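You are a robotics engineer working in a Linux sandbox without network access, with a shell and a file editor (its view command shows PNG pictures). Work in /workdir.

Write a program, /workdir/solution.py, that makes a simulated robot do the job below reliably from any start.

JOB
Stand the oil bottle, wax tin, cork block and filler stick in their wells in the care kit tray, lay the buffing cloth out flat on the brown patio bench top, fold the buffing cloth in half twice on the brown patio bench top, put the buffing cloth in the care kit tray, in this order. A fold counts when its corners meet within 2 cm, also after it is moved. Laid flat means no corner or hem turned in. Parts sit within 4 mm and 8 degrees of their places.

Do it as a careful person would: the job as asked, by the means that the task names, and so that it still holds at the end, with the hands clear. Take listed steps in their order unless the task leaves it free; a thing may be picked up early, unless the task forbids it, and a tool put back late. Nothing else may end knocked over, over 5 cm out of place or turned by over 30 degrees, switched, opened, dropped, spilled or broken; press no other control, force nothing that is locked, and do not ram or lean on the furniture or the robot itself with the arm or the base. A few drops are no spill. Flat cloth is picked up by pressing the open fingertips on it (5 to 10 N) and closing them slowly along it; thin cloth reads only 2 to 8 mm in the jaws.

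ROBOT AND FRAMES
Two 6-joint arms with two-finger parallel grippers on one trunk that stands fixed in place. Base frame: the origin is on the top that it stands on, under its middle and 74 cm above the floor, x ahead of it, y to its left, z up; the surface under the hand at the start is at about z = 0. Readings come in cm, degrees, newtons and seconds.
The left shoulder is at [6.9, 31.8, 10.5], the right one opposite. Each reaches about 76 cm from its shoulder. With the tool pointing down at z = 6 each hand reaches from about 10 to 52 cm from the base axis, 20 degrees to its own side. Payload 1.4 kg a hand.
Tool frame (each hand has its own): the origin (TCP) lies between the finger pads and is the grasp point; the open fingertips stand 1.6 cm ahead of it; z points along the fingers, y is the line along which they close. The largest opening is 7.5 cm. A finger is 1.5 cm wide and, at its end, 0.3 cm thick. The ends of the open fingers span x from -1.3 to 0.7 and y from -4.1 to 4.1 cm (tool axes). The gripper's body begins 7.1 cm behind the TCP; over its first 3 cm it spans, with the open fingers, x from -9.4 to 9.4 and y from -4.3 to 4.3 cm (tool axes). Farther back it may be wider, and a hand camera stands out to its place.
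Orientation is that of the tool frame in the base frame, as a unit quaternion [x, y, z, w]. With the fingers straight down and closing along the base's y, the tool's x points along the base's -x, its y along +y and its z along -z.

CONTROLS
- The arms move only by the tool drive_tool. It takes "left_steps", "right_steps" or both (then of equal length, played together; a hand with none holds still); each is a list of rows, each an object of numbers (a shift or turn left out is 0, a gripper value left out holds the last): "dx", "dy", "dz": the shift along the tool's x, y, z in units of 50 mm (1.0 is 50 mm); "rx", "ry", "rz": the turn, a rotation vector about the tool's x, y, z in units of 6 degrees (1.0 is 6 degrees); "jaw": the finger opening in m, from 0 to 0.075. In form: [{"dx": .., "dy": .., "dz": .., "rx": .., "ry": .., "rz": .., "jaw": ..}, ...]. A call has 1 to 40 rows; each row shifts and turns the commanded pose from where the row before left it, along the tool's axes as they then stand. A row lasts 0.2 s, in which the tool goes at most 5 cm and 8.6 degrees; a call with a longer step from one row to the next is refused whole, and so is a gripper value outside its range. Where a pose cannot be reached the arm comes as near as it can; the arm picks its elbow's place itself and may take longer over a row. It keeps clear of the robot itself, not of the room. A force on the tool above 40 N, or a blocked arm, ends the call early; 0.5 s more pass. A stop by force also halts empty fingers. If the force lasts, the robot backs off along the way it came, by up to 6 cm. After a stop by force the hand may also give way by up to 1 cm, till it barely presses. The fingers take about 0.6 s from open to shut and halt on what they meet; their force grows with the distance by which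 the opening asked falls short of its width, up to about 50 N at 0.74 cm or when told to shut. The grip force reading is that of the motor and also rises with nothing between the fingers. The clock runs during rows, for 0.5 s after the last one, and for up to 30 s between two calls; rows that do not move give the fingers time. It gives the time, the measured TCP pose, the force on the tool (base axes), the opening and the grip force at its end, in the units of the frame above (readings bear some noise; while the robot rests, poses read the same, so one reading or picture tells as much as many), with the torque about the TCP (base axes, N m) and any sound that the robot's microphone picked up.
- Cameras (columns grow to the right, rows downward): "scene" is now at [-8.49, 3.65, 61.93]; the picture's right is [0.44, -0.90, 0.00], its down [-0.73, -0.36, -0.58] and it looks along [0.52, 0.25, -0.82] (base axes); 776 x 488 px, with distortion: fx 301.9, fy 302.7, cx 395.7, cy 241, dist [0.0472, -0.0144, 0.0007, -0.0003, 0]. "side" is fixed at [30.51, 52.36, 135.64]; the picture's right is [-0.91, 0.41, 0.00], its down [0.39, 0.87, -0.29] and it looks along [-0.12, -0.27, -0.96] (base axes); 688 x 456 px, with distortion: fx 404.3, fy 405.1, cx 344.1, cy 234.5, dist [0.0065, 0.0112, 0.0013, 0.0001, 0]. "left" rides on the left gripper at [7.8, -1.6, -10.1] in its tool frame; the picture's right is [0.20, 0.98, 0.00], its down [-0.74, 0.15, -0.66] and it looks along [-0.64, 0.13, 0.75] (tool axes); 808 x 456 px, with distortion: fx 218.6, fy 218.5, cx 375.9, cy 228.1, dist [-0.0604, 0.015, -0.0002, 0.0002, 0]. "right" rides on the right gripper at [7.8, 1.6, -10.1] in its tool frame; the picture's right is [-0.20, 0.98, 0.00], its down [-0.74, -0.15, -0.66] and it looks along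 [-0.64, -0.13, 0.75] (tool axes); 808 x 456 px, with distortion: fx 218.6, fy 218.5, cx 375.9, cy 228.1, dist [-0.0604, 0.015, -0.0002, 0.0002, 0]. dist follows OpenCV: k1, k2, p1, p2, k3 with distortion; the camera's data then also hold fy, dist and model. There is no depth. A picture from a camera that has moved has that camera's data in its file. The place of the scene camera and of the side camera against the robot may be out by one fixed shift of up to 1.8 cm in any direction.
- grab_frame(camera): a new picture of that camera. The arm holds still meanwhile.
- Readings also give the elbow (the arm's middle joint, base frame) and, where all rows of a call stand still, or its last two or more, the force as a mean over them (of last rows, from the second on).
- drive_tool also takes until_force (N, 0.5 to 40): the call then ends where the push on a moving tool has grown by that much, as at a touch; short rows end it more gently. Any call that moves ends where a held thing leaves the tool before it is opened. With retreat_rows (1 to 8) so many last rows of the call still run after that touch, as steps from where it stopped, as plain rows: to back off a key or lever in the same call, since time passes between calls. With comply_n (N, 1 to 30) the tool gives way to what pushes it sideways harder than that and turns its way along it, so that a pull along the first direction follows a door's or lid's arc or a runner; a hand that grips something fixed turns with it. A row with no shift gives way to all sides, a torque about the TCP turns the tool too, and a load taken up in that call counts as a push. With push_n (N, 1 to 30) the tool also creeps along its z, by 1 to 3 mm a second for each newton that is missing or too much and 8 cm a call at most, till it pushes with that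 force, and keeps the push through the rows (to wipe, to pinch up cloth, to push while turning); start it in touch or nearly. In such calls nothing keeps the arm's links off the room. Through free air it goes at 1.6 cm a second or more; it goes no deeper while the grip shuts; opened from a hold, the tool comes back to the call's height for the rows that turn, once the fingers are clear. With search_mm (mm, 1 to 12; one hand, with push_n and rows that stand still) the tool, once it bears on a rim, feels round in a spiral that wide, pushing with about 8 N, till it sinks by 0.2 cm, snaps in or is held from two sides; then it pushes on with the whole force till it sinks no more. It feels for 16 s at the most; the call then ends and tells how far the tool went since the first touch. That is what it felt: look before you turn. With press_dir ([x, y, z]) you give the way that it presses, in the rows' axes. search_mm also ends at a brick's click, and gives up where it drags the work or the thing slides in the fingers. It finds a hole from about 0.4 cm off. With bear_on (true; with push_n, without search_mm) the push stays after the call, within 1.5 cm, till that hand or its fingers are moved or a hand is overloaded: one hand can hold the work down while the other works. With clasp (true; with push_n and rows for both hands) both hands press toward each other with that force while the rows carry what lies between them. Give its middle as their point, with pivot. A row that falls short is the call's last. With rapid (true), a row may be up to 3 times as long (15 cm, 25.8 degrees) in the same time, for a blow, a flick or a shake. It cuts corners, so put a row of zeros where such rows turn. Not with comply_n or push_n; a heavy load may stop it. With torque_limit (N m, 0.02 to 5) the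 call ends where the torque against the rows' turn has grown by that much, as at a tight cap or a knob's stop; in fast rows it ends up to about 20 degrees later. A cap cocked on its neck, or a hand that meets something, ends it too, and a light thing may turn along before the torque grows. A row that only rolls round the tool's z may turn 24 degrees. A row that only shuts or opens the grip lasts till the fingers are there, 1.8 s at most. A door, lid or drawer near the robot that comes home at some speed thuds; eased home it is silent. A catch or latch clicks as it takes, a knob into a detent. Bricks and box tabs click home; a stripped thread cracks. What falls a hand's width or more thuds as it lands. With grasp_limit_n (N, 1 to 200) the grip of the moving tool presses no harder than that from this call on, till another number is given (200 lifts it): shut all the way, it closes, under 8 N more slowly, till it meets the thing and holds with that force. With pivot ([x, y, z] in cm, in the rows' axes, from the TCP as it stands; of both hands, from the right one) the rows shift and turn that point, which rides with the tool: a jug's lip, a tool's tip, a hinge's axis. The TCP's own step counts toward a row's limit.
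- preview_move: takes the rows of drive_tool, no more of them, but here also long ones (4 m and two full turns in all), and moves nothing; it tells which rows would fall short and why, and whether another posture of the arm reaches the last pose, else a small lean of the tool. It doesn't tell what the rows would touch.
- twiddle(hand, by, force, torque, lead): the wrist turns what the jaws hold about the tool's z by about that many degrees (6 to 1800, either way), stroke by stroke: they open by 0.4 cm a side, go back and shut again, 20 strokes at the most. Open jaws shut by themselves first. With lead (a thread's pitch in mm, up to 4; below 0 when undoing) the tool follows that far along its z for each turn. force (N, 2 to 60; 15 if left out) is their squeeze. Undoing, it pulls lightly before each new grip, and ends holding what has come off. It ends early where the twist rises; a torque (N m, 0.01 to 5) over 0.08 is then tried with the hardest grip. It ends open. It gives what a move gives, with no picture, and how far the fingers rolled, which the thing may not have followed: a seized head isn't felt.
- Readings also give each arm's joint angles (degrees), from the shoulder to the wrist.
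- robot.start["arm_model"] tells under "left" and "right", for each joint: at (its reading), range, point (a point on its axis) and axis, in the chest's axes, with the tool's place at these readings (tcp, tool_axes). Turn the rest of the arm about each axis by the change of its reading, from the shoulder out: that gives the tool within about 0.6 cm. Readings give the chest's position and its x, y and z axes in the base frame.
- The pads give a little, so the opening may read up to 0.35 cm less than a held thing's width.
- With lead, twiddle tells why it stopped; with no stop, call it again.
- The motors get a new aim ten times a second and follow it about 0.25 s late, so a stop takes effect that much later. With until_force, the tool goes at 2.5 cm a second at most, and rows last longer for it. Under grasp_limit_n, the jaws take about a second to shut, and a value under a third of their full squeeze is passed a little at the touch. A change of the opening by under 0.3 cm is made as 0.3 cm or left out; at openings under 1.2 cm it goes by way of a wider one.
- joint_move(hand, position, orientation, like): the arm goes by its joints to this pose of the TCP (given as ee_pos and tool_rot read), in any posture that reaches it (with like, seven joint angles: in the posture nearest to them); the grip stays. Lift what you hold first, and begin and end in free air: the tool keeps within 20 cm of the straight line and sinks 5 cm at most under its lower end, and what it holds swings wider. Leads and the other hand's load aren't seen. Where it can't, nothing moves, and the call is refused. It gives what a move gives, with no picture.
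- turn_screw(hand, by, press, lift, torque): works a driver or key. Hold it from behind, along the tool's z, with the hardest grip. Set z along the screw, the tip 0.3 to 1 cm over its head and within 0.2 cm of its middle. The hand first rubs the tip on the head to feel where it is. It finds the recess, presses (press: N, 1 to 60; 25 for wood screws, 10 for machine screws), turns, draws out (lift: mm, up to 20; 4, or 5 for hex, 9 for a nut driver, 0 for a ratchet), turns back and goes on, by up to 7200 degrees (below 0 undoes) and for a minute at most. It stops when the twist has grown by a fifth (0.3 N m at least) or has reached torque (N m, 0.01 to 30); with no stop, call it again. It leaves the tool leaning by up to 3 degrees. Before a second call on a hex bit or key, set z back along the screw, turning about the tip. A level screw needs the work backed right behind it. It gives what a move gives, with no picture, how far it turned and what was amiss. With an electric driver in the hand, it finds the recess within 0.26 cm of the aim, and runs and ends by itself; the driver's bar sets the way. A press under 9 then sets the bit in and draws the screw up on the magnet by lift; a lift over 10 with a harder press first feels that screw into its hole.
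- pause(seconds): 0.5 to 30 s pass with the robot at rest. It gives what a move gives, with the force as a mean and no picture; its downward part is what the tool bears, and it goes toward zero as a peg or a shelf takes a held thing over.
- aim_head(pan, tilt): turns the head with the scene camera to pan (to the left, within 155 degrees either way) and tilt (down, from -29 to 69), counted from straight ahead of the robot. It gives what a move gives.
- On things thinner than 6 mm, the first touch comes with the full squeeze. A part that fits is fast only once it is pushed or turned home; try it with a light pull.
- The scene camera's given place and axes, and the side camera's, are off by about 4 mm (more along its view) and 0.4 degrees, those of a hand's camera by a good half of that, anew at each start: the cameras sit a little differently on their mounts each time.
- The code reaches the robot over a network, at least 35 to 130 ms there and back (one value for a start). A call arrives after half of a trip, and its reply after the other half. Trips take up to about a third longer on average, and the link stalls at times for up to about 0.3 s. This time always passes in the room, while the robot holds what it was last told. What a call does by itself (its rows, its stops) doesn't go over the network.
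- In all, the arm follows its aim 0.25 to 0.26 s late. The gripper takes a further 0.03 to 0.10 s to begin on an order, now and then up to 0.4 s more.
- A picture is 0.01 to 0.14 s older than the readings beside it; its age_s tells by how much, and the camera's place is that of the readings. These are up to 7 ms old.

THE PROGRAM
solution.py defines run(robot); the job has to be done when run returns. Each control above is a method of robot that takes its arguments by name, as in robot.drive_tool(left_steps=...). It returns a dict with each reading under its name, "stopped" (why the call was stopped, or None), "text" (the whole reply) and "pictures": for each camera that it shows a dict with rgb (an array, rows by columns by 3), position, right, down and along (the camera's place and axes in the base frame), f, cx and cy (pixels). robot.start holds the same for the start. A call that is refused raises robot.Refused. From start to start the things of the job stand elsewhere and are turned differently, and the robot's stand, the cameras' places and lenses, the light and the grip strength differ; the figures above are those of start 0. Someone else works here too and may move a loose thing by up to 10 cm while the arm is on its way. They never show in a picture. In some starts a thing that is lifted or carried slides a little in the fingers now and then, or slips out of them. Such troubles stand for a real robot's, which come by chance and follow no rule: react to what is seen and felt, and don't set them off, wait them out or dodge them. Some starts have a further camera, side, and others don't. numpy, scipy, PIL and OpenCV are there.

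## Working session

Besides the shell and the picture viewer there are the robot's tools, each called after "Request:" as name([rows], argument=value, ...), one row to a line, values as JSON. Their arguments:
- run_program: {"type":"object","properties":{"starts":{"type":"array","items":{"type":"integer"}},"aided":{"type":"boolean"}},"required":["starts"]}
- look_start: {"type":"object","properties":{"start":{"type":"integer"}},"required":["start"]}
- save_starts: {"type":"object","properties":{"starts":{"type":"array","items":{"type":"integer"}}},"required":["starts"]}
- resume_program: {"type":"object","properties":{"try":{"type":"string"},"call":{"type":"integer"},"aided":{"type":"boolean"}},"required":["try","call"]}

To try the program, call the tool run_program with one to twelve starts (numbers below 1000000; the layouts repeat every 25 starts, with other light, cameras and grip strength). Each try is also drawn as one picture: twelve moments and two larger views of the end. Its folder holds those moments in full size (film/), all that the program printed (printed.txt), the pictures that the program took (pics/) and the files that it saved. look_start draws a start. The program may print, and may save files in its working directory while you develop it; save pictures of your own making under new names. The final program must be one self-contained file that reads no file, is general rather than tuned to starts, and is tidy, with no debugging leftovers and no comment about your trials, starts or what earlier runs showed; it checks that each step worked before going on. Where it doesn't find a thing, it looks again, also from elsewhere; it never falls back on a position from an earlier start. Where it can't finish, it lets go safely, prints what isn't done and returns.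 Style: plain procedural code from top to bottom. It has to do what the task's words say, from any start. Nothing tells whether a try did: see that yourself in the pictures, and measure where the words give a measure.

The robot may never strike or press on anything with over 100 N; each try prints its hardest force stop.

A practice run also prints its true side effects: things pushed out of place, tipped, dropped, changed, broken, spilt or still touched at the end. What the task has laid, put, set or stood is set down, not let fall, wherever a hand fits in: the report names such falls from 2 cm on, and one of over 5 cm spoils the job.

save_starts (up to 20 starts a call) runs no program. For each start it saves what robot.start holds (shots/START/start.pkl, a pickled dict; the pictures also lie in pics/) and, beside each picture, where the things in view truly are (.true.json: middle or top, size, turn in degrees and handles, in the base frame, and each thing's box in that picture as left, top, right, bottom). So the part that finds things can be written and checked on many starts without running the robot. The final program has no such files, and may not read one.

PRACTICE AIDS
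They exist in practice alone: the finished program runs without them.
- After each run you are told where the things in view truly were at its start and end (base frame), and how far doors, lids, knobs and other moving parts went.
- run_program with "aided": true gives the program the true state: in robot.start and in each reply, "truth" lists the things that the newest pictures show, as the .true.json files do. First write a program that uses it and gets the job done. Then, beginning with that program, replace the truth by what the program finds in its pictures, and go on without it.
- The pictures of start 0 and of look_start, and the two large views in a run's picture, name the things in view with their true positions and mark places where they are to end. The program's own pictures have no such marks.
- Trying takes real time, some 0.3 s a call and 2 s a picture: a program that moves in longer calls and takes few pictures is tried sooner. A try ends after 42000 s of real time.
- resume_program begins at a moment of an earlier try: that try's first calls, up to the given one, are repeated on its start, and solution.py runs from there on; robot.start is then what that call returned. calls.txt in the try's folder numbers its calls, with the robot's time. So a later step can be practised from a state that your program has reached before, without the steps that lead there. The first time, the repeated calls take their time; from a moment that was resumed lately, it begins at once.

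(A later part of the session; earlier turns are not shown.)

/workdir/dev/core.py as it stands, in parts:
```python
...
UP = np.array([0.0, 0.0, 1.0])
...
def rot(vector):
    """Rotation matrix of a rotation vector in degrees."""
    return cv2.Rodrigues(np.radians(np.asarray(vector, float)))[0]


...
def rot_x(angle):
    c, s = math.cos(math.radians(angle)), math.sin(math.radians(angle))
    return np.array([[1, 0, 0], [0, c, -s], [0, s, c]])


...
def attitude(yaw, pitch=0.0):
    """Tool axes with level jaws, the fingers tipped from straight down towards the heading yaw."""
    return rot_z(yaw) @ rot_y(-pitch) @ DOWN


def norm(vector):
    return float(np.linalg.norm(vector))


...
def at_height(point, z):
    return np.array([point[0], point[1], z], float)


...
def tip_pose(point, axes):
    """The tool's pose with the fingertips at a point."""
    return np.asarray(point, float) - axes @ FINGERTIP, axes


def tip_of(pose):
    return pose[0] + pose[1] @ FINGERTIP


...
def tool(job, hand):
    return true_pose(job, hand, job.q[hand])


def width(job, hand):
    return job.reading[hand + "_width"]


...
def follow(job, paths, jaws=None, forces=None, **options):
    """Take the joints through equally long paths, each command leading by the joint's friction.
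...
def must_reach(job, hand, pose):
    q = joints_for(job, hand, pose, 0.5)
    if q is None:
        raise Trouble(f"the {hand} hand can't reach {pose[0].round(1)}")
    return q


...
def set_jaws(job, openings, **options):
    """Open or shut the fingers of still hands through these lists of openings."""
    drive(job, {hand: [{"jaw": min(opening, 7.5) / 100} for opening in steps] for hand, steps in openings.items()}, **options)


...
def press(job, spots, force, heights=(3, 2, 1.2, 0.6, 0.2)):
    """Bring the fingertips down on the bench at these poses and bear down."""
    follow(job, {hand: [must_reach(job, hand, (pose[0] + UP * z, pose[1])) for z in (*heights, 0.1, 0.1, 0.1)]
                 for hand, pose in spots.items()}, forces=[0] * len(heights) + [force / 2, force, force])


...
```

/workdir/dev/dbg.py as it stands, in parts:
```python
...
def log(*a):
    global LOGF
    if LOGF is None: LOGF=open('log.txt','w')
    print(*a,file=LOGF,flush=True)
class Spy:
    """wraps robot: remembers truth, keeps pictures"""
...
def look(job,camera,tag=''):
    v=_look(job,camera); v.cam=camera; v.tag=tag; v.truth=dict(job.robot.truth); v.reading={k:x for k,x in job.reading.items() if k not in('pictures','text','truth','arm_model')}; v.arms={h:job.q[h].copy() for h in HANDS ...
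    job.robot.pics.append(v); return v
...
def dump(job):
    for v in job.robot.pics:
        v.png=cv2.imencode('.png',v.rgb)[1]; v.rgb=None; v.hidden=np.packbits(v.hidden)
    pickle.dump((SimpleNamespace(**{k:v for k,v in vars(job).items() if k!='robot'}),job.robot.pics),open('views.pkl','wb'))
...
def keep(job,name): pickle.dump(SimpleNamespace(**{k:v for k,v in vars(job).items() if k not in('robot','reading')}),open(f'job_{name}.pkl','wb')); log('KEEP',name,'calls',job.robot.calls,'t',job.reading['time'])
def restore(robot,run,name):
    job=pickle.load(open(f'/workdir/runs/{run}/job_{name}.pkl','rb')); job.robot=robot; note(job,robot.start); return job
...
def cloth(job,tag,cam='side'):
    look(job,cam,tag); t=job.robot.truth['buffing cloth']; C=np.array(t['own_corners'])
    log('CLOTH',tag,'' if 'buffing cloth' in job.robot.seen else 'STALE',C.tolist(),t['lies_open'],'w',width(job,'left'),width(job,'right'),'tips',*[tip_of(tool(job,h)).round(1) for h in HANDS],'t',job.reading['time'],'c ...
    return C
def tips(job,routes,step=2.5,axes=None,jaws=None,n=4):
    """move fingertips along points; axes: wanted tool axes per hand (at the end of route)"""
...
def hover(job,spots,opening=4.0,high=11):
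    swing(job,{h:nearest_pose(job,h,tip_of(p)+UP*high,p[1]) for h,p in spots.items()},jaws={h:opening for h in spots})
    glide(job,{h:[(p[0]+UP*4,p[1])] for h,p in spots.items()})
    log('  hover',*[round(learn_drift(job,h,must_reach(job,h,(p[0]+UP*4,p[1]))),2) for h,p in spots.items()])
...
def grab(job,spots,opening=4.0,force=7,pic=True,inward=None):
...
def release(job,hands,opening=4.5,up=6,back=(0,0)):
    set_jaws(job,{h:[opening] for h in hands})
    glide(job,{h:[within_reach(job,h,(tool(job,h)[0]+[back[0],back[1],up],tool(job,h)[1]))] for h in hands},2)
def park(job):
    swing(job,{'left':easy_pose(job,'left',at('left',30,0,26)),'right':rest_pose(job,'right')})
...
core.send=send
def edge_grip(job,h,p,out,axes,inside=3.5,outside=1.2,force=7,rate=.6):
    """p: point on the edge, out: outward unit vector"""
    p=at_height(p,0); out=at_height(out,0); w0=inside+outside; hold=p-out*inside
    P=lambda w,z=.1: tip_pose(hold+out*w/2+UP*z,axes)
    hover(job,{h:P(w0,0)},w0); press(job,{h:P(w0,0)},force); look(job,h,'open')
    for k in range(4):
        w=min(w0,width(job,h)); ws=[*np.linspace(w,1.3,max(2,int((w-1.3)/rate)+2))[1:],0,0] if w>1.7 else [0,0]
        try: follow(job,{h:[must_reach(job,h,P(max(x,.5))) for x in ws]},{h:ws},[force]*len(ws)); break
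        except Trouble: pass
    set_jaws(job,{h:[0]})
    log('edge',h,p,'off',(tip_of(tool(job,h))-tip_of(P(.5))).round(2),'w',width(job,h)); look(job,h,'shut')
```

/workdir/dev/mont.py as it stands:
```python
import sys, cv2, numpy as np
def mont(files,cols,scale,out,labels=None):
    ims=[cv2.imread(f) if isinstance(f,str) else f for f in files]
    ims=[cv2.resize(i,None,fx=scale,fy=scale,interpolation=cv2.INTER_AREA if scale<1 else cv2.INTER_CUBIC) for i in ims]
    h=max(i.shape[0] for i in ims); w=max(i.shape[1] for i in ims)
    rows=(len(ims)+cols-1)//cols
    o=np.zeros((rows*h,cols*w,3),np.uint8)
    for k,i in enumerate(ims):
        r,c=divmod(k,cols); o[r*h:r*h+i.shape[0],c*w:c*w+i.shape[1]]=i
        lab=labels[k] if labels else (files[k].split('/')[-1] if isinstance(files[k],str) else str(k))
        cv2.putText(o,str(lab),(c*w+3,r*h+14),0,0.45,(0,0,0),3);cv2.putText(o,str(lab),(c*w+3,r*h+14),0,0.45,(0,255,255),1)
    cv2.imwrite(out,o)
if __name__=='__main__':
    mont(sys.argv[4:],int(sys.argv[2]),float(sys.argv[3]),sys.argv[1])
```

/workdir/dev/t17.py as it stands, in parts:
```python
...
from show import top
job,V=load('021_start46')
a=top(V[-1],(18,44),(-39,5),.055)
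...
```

View /workdir/dev/m1.png

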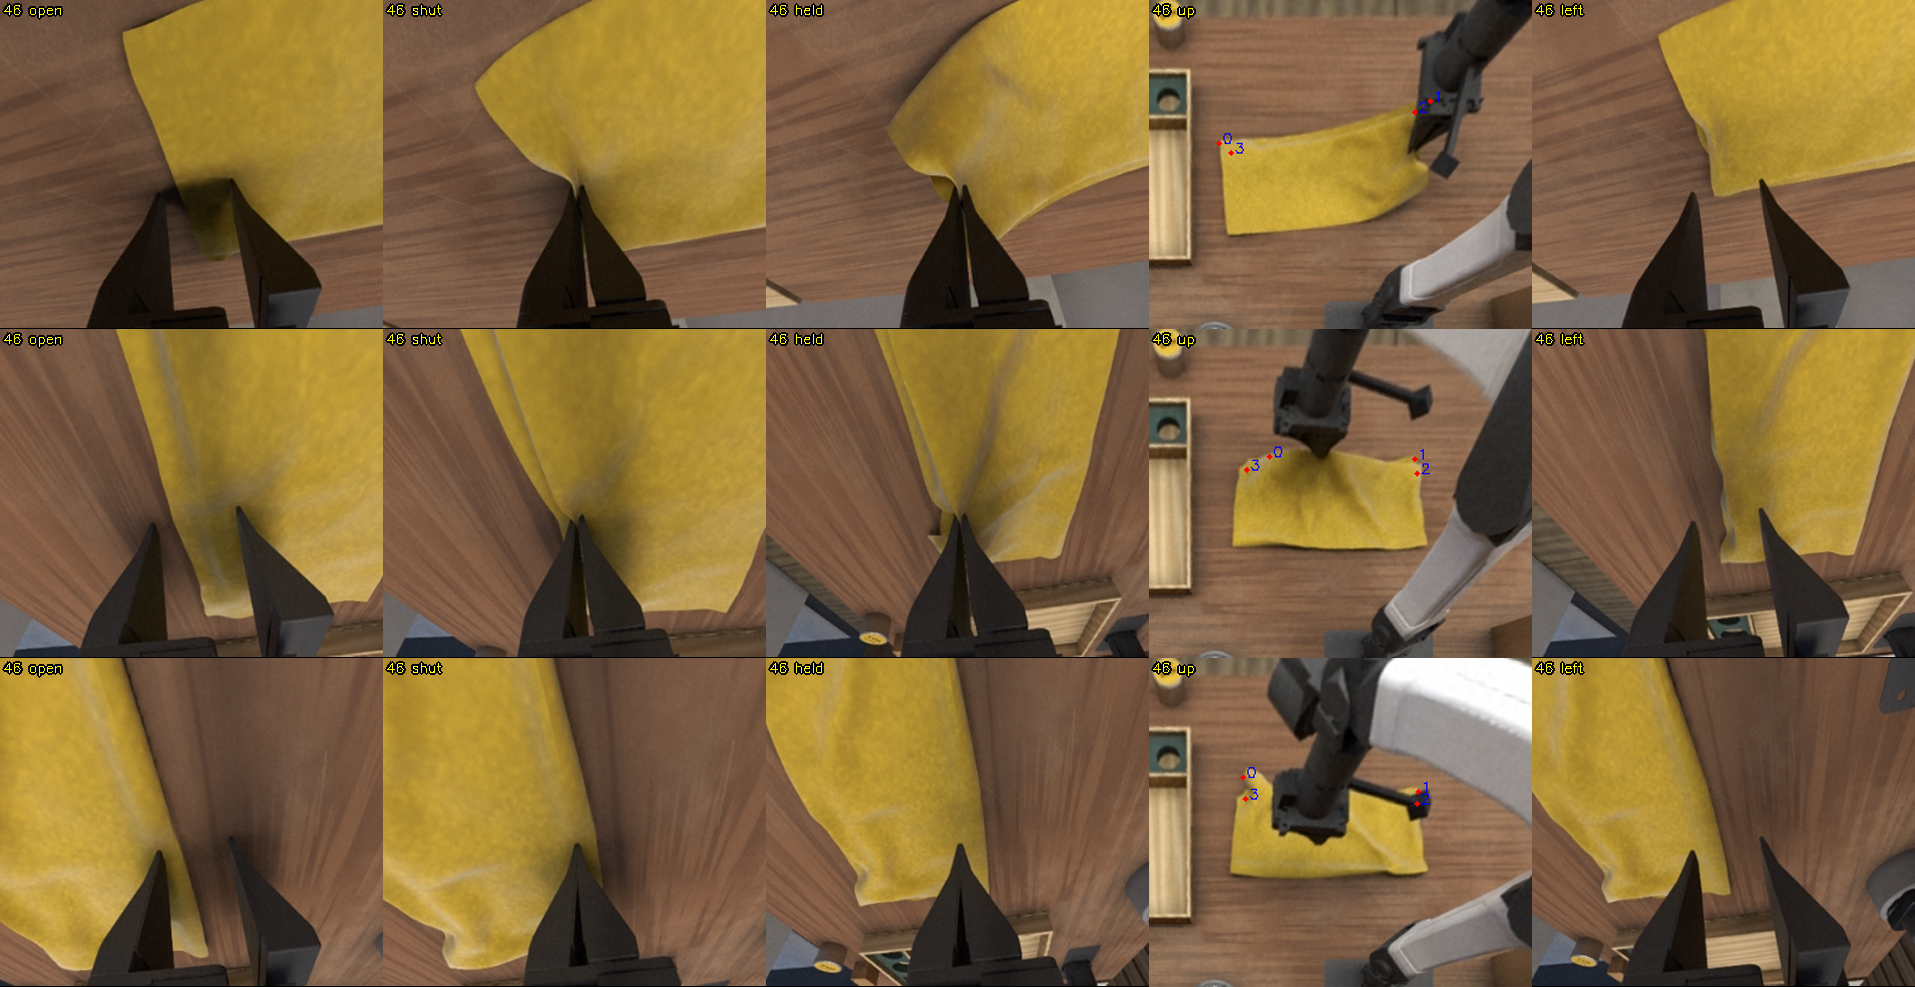

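```bash
cd /workdir
python3 - <<'E'
p='dev/dbg.py'; s=open(p).read()
a=s.index('def edge_grip(')
s=s[:a]+'''def edge_grip(job,h,p,out,axes,inside=3.5,outside=1.2,force=7,rate=.6,step=.3):
    """p: point on the edge, out: outward unit vector; step: height of the cloth under the inner finger"""
    p=at_height(p,0); out=at_height(out,0); w0=inside+outside; hold=p-out*inside
    P=lambda w,z=.1: tip_pose(hold+out*w/2+UP*(z+step/2),rot(np.cross(UP,out)*math.degrees(math.atan2(step,max(w,2))))@axes)
    hover(job,{h:P(w0,0)},w0); press(job,{h:P(w0,0)},force); look(job,h,'open')
    for k in range(4):
        w=min(w0,width(job,h)); ws=[*np.linspace(w,1.3,max(2,int((w-1.3)/rate)+2))[1:],0,0] if w>1.7 else [0,0]
        try: follow(job,{h:[must_reach(job,h,P(max(x,.5))) for x in ws]},{h:ws},[force]*len(ws)); break
        except Trouble: pass
    set_jaws(job,{h:[0]})
    log('edge',h,p,'off',(tip_of(tool(job,h))-tip_of(P(.5))).round(2),'w',width(job,h)); look(job,h,'shut')
def spread(C): return round(max(norm(a[:2]-b[:2]) for a in C for b in C),1)
'''
open(p,'w').write(s)
E
cat > solution.py <<'E'
import sys; sys.path.insert(0,'/workdir/dev')
from dbg import *
def run(robot):
    job=restore(Spy(robot),'021_start46','half')
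    try:
        h='right'; D=attitude(0,5)
        edge_grip(job,h,(31.2,-35.3),(0,-1),D,3.0); cloth(job,'')
        tips(job,{h:[(31.2,-30,6),(31,-24,12),(31,-17,14.5)]},1.5,D); look(job,h,'held'); cloth(job,'up','scene')
        D2=rot_x(-25)@D
        tips(job,{h:[(30.8,-10,11),(30.6,-5,6),(30.5,-2,2.5)]},1.5,D2); look(job,h,'held'); cloth(job,'up','scene'); keep(job,'over')
        release(job,[h],3,back=(0,3)); look(job,h,'left')
        park(job); cloth(job,'flat','scene'); keep(job,'quarter')
    except Trouble as e: log('TROUBLE',e)
    finally: dump(job)
E
```

```text
(no output)
```

Request:
resume_program(try="021_start46", call=140, aided=true)

```text
start 46: the program ran to its end; ended at 276 s after 19 calls; force stops 0; side effects: none; picture: runs/025_start46/film.png
truly, at the start (base frame, cm): worktop oil bottle middle [52.4, 38.5, 5.2], turned -26.0 degrees; wax tin middle [58.3, 8.0, 1.9], turned -71.0 degrees; cork block middle [56.2, 18.0, 1.9], turned 177.0 degrees; filler stick middle [44.3, 40.6, 3.4], turned -152.0 degrees; buffing cloth middle [3.2, 60.0, 2.0], its own corners [[16.9, 63.7, 0.3], [3.6, 64.4, 0.1], [-10.0, 63.0, -1.0], [-1.7, 50.4, 0.1]], 24% lying open; brown patio bench top top [27.0, -15.0, 0.0], turned -90.0 degrees; care kit tray top [28.6, 17.0, 0.6], turned -90.0 degrees; care kit tray middle [32.5, 17.0, 1.8], turned 90.0 degrees
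truly, at the end (base frame, cm): worktop oil bottle middle [52.4, 38.5, 5.2], turned -26.0 degrees; wax tin middle [58.3, 8.0, 1.9], turned -71.0 degrees; cork block middle [56.2, 18.0, 1.9], turned 177.0 degrees; filler stick middle [44.3, 40.6, 3.4], turned -152.0 degrees; buffing cloth middle [32.1, -10.8, 0.9], its own corners [[39.3, -0.7, 0.1], [37.0, 2.0, 0.4], [40.4, -18.0, 1.6], [37.3, -2.9, 0.1]], 28% lying open; brown patio bench top top [27.0, -15.0, 0.0], turned -90.0 degrees; care kit tray top [28.6, 17.0, 0.6], turned -90.0 degrees; care kit carton middle [4.5, -61.0, 5.5], turned 96.0 degrees; care kit tray middle [32.5, 17.0, 1.8], turned 90.0 degrees
```

```bash
cd /workdir; cut -c1-170 runs/025_start46/log.txt; python3 dev/show.py 025 open,shut,up,left,held,flat 4 1.3
```

```text
  hover 0.09
edge right [ 31.2 -35.3   0. ] off [ 0.15 -0.65 -0.41] w 0.23
CLOTH   [[39.2, -1.0, 0.1], [37.6, -35.9, 1.7], [36.8, -35.4, 0.1], [37.0, -3.1, 0.1]] 0.46 w 4.51 0.23 tips [36.5 29.9 24.5] [ 31.4 -33.2  -0.2] t 258.1 calls 8
  miss [-0.1  0.1 -0.1]
CLOTH up  [[39.2, -1.0, 0.1], [34.5, -19.1, 18.2], [40.1, -22.2, 2.6], [37.0, -3.1, 0.1]] 0.33 w 4.51 0.23 tips [36.5 29.9 24.5] [ 30.9 -16.9  14.4] t 262.6 calls 11
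  miss [-0.1 -0.3  0.2]
CLOTH up  [[39.2, -0.8, 0.1], [33.9, -2.2, 7.0], [40.4, -18.0, 1.6], [37.1, -3.0, 0.1]] 0.27 w 4.51 0.21 tips [36.5 29.9 24.6] [30.4 -2.3  2.8] t 266.8 calls 14
KEEP over calls 14 t 266.8
CLOTH flat  [[39.3, -0.7, 0.1], [37.0, 2.0, 0.4], [40.4, -18.0, 1.6], [37.3, -2.9, 0.1]] 0.28 w 4.51 3.01 tips [36.7 29.9 24.3] [ 16.6 -58.8  22.8] t 275.7 calls 19
KEEP quarter calls 19 t 275.7
```

View /workdir/dev/m1.png

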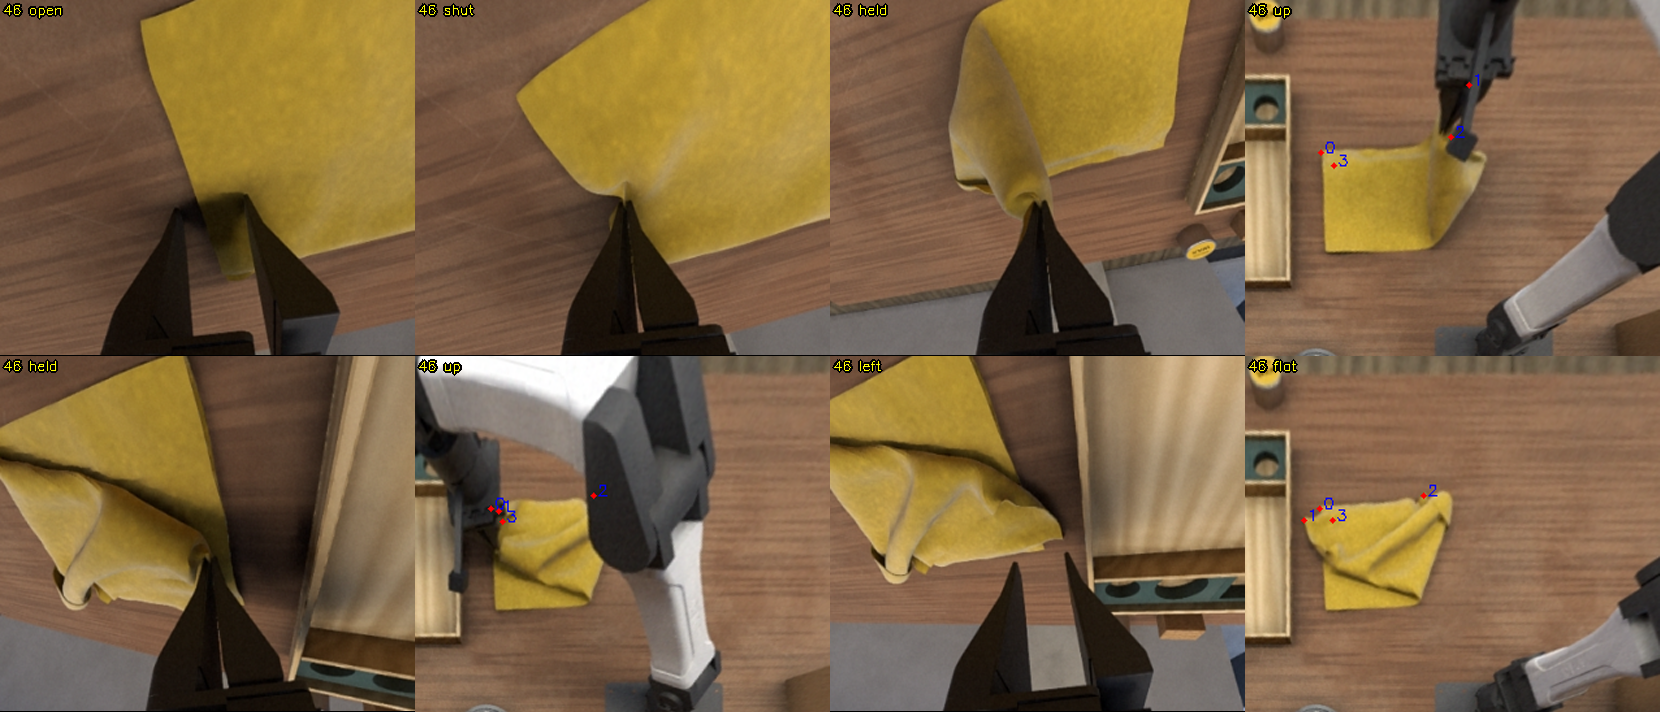

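```bash
cd /workdir; cat > solution.py <<'E'
import sys; sys.path.insert(0,'/workdir/dev')
from dbg import *
def run(robot):
    job=restore(Spy(robot),'021_start46','half')
    try:
        h='right'; D=attitude(0,5)
        grab(job,{h:tip_pose((24.0,-17.6,0),D)},6,8); cloth(job,'')
        tips(job,{h:[(24,-17.6,4)]},1.5,D); cloth(job,'up','scene'); look(job,h,'held')
        tips(job,{h:[(24,-17.6,1)]},1.5,D)
        release(job,[h],6,7); cloth(job,'ridge','scene'); look(job,h,'left')
        grab(job,{h:tip_pose((30.5,-17.6,0),D)},6,6); cloth(job,'')
        tips(job,{h:[(30.5,-17.6,6)]},2,D); look(job,h,'held'); cloth(job,'')
        tips(job,{h:[(32,-17.6,14),(34,-12,21)]},2,D); cloth(job,'up','scene'); keep(job,'up')
        look(job,h,'held')
        tips(job,{h:[(34,-13,17.5),(34,-26,13.5),(34,-36,7),(34,-42,2.5)]},2,D); cloth(job,'')
        look(job,h,'held')
        release(job,[h])
        park(job); cloth(job,'flat'); cloth(job,'flat','scene'); keep(job,'quarter')
    except Trouble as e: log('TROUBLE',e)
    finally: dump(job)
E
```

```text
(no output)
```

Request:
resume_program(try="021_start46", call=140, aided=true)

```text
start 46: the program ran to its end; ended at 290 s after 34 calls; force stops 0; side effects: none; picture: runs/026_start46/film.png
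truly, at the start (base frame, cm): worktop oil bottle middle [52.4, 38.5, 5.2], turned -26.0 degrees; wax tin middle [58.3, 8.0, 1.9], turned -71.0 degrees; cork block middle [56.2, 18.0, 1.9], turned 177.0 degrees; filler stick middle [44.3, 40.6, 3.4], turned -152.0 degrees; buffing cloth middle [3.2, 60.0, 2.0], its own corners [[16.9, 63.7, 0.3], [3.6, 64.4, 0.1], [-10.0, 63.0, -1.0], [-1.7, 50.4, 0.1]], 24% lying open; brown patio bench top top [27.0, -15.0, 0.0], turned -90.0 degrees; care kit tray top [28.6, 17.0, 0.6], turned -90.0 degrees; care kit tray middle [32.5, 17.0, 1.8], turned 90.0 degrees
truly, at the end (base frame, cm): worktop oil bottle middle [52.4, 38.5, 5.2], turned -26.0 degrees; wax tin middle [58.3, 8.0, 1.9], turned -71.0 degrees; cork block middle [56.2, 18.0, 1.9], turned 177.0 degrees; filler stick middle [44.3, 40.6, 3.4], turned -152.0 degrees; buffing cloth middle [35.0, -37.9, 1.0], its own corners [[43.3, -29.4, 0.8], [40.8, -30.5, 0.1], [41.5, -28.0, 0.1], [42.1, -30.0, 0.1]], 26% lying open; brown patio bench top top [27.0, -15.0, 0.0], turned -90.0 degrees; care kit tray top [28.6, 17.0, 0.6], turned -90.0 degrees; care kit carton middle [4.5, -61.0, 5.5], turned 96.0 degrees; care kit tray middle [32.5, 17.0, 1.8], turned 90.0 degrees
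```

```bash
cd /workdir; cut -c1-170 runs/026_start46/log.txt; python3 dev/show.py 026 open,shut,up,left,held,flat,ridge 6 1.0
```

```text
  hover 0.1
pinch right [ 24.  -17.6   0. ] off [ 0.01 -0.09 -0.22] w 0.34 [-0.3, -1.6, 12.0]
CLOTH   [[36.6, 0.0, 0.1], [37.5, -34.2, 1.1], [35.8, -33.9, 0.1], [35.4, -2.1, 0.1]] 0.43 w 4.51 0.34 tips [36.5 29.9 24.5] [ 24.  -17.7  -0.2] t 258.0 calls 6
  miss [ 0.1 -0.  -0.1]
CLOTH up  [[36.1, -0.5, 0.1], [37.2, -33.6, 1.0], [35.3, -33.4, 0.1], [34.9, -2.4, 0.1]] 0.41 w 4.51 0.27 tips [36.5 29.9 24.5] [ 24.1 -17.6   3.9] t 260.0 calls 8
  miss [ 0.1  0.1 -0. ]
CLOTH ridge  [[36.1, -0.2, 0.1], [37.0, -33.6, 1.1], [35.3, -33.5, 0.1], [34.9, -2.3, 0.1]] 0.42 w 4.51 5.98 tips [36.5 29.9 24.5] [ 24.2 -17.6   7.9] t 265.1 calls 13
  hover 0.07
pinch right [ 30.5 -17.6   0. ] off [ 0.07 -0.15 -0.17] w 0.32 [0.9, 0.7, 8.7]
CLOTH   [[37.1, -3.9, 0.7], [36.5, -31.6, 1.0], [35.2, -31.4, 0.1], [35.1, -4.7, 0.1]] 0.35 w 4.51 0.32 tips [36.5 30.  24.6] [ 30.6 -17.7  -0.2] t 272.8 calls 20
  miss [0.1 0.1 0. ]
CLOTH   [[38.5, -5.8, 0.3], [37.0, -29.6, 1.2], [35.5, -29.6, 0.1], [36.4, -6.7, 0.1]] 0.3 w 4.51 0.32 tips [36.5 30.  24.7] [ 30.6 -17.5   6. ] t 274.9 calls 23
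  miss [-0.3 -0.  -0.3]
CLOTH up  [[44.8, -10.3, 11.8], [40.0, -16.2, 7.9], [40.0, -15.0, 6.9], [42.2, -13.7, 11.3]] 0.1 w 4.51 0.32 tips [36.5 30.  24.7] [ 33.7 -12.   20.7] t 277.9 calls 25
KEEP up calls 25 t 277.9
  miss [ 0.2  0.1 -0. ]
CLOTH   [[43.2, -29.7, 0.8], [40.8, -30.5, 0.1], [41.5, -28.1, 0.1], [42.1, -30.0, 0.1]] 0.22 w 4.51 0.32 tips [36.5 30.  24.8] [ 34.2 -41.9   2.5] t 283.0 calls 28
CLOTH flat  [[43.3, -29.4, 0.8], [40.8, -30.5, 0.1], [41.5, -28.0, 0.1], [42.1, -30.0, 0.1]] 0.26 w 4.51 4.46 tips [36.8 29.9 24.3] [ 16.3 -58.8  22.3] t 289.3 calls 33
CLOTH flat  [[43.3, -29.4, 0.8], [40.8, -30.5, 0.1], [41.5, -28.0, 0.1], [42.1, -30.0, 0.1]] 0.26 w 4.51 4.46 tips [36.8 29.9 24.3] [ 16.3 -58.8  22.3] t 289.3 calls 34
KEEP quarter calls 34 t 289.3
```

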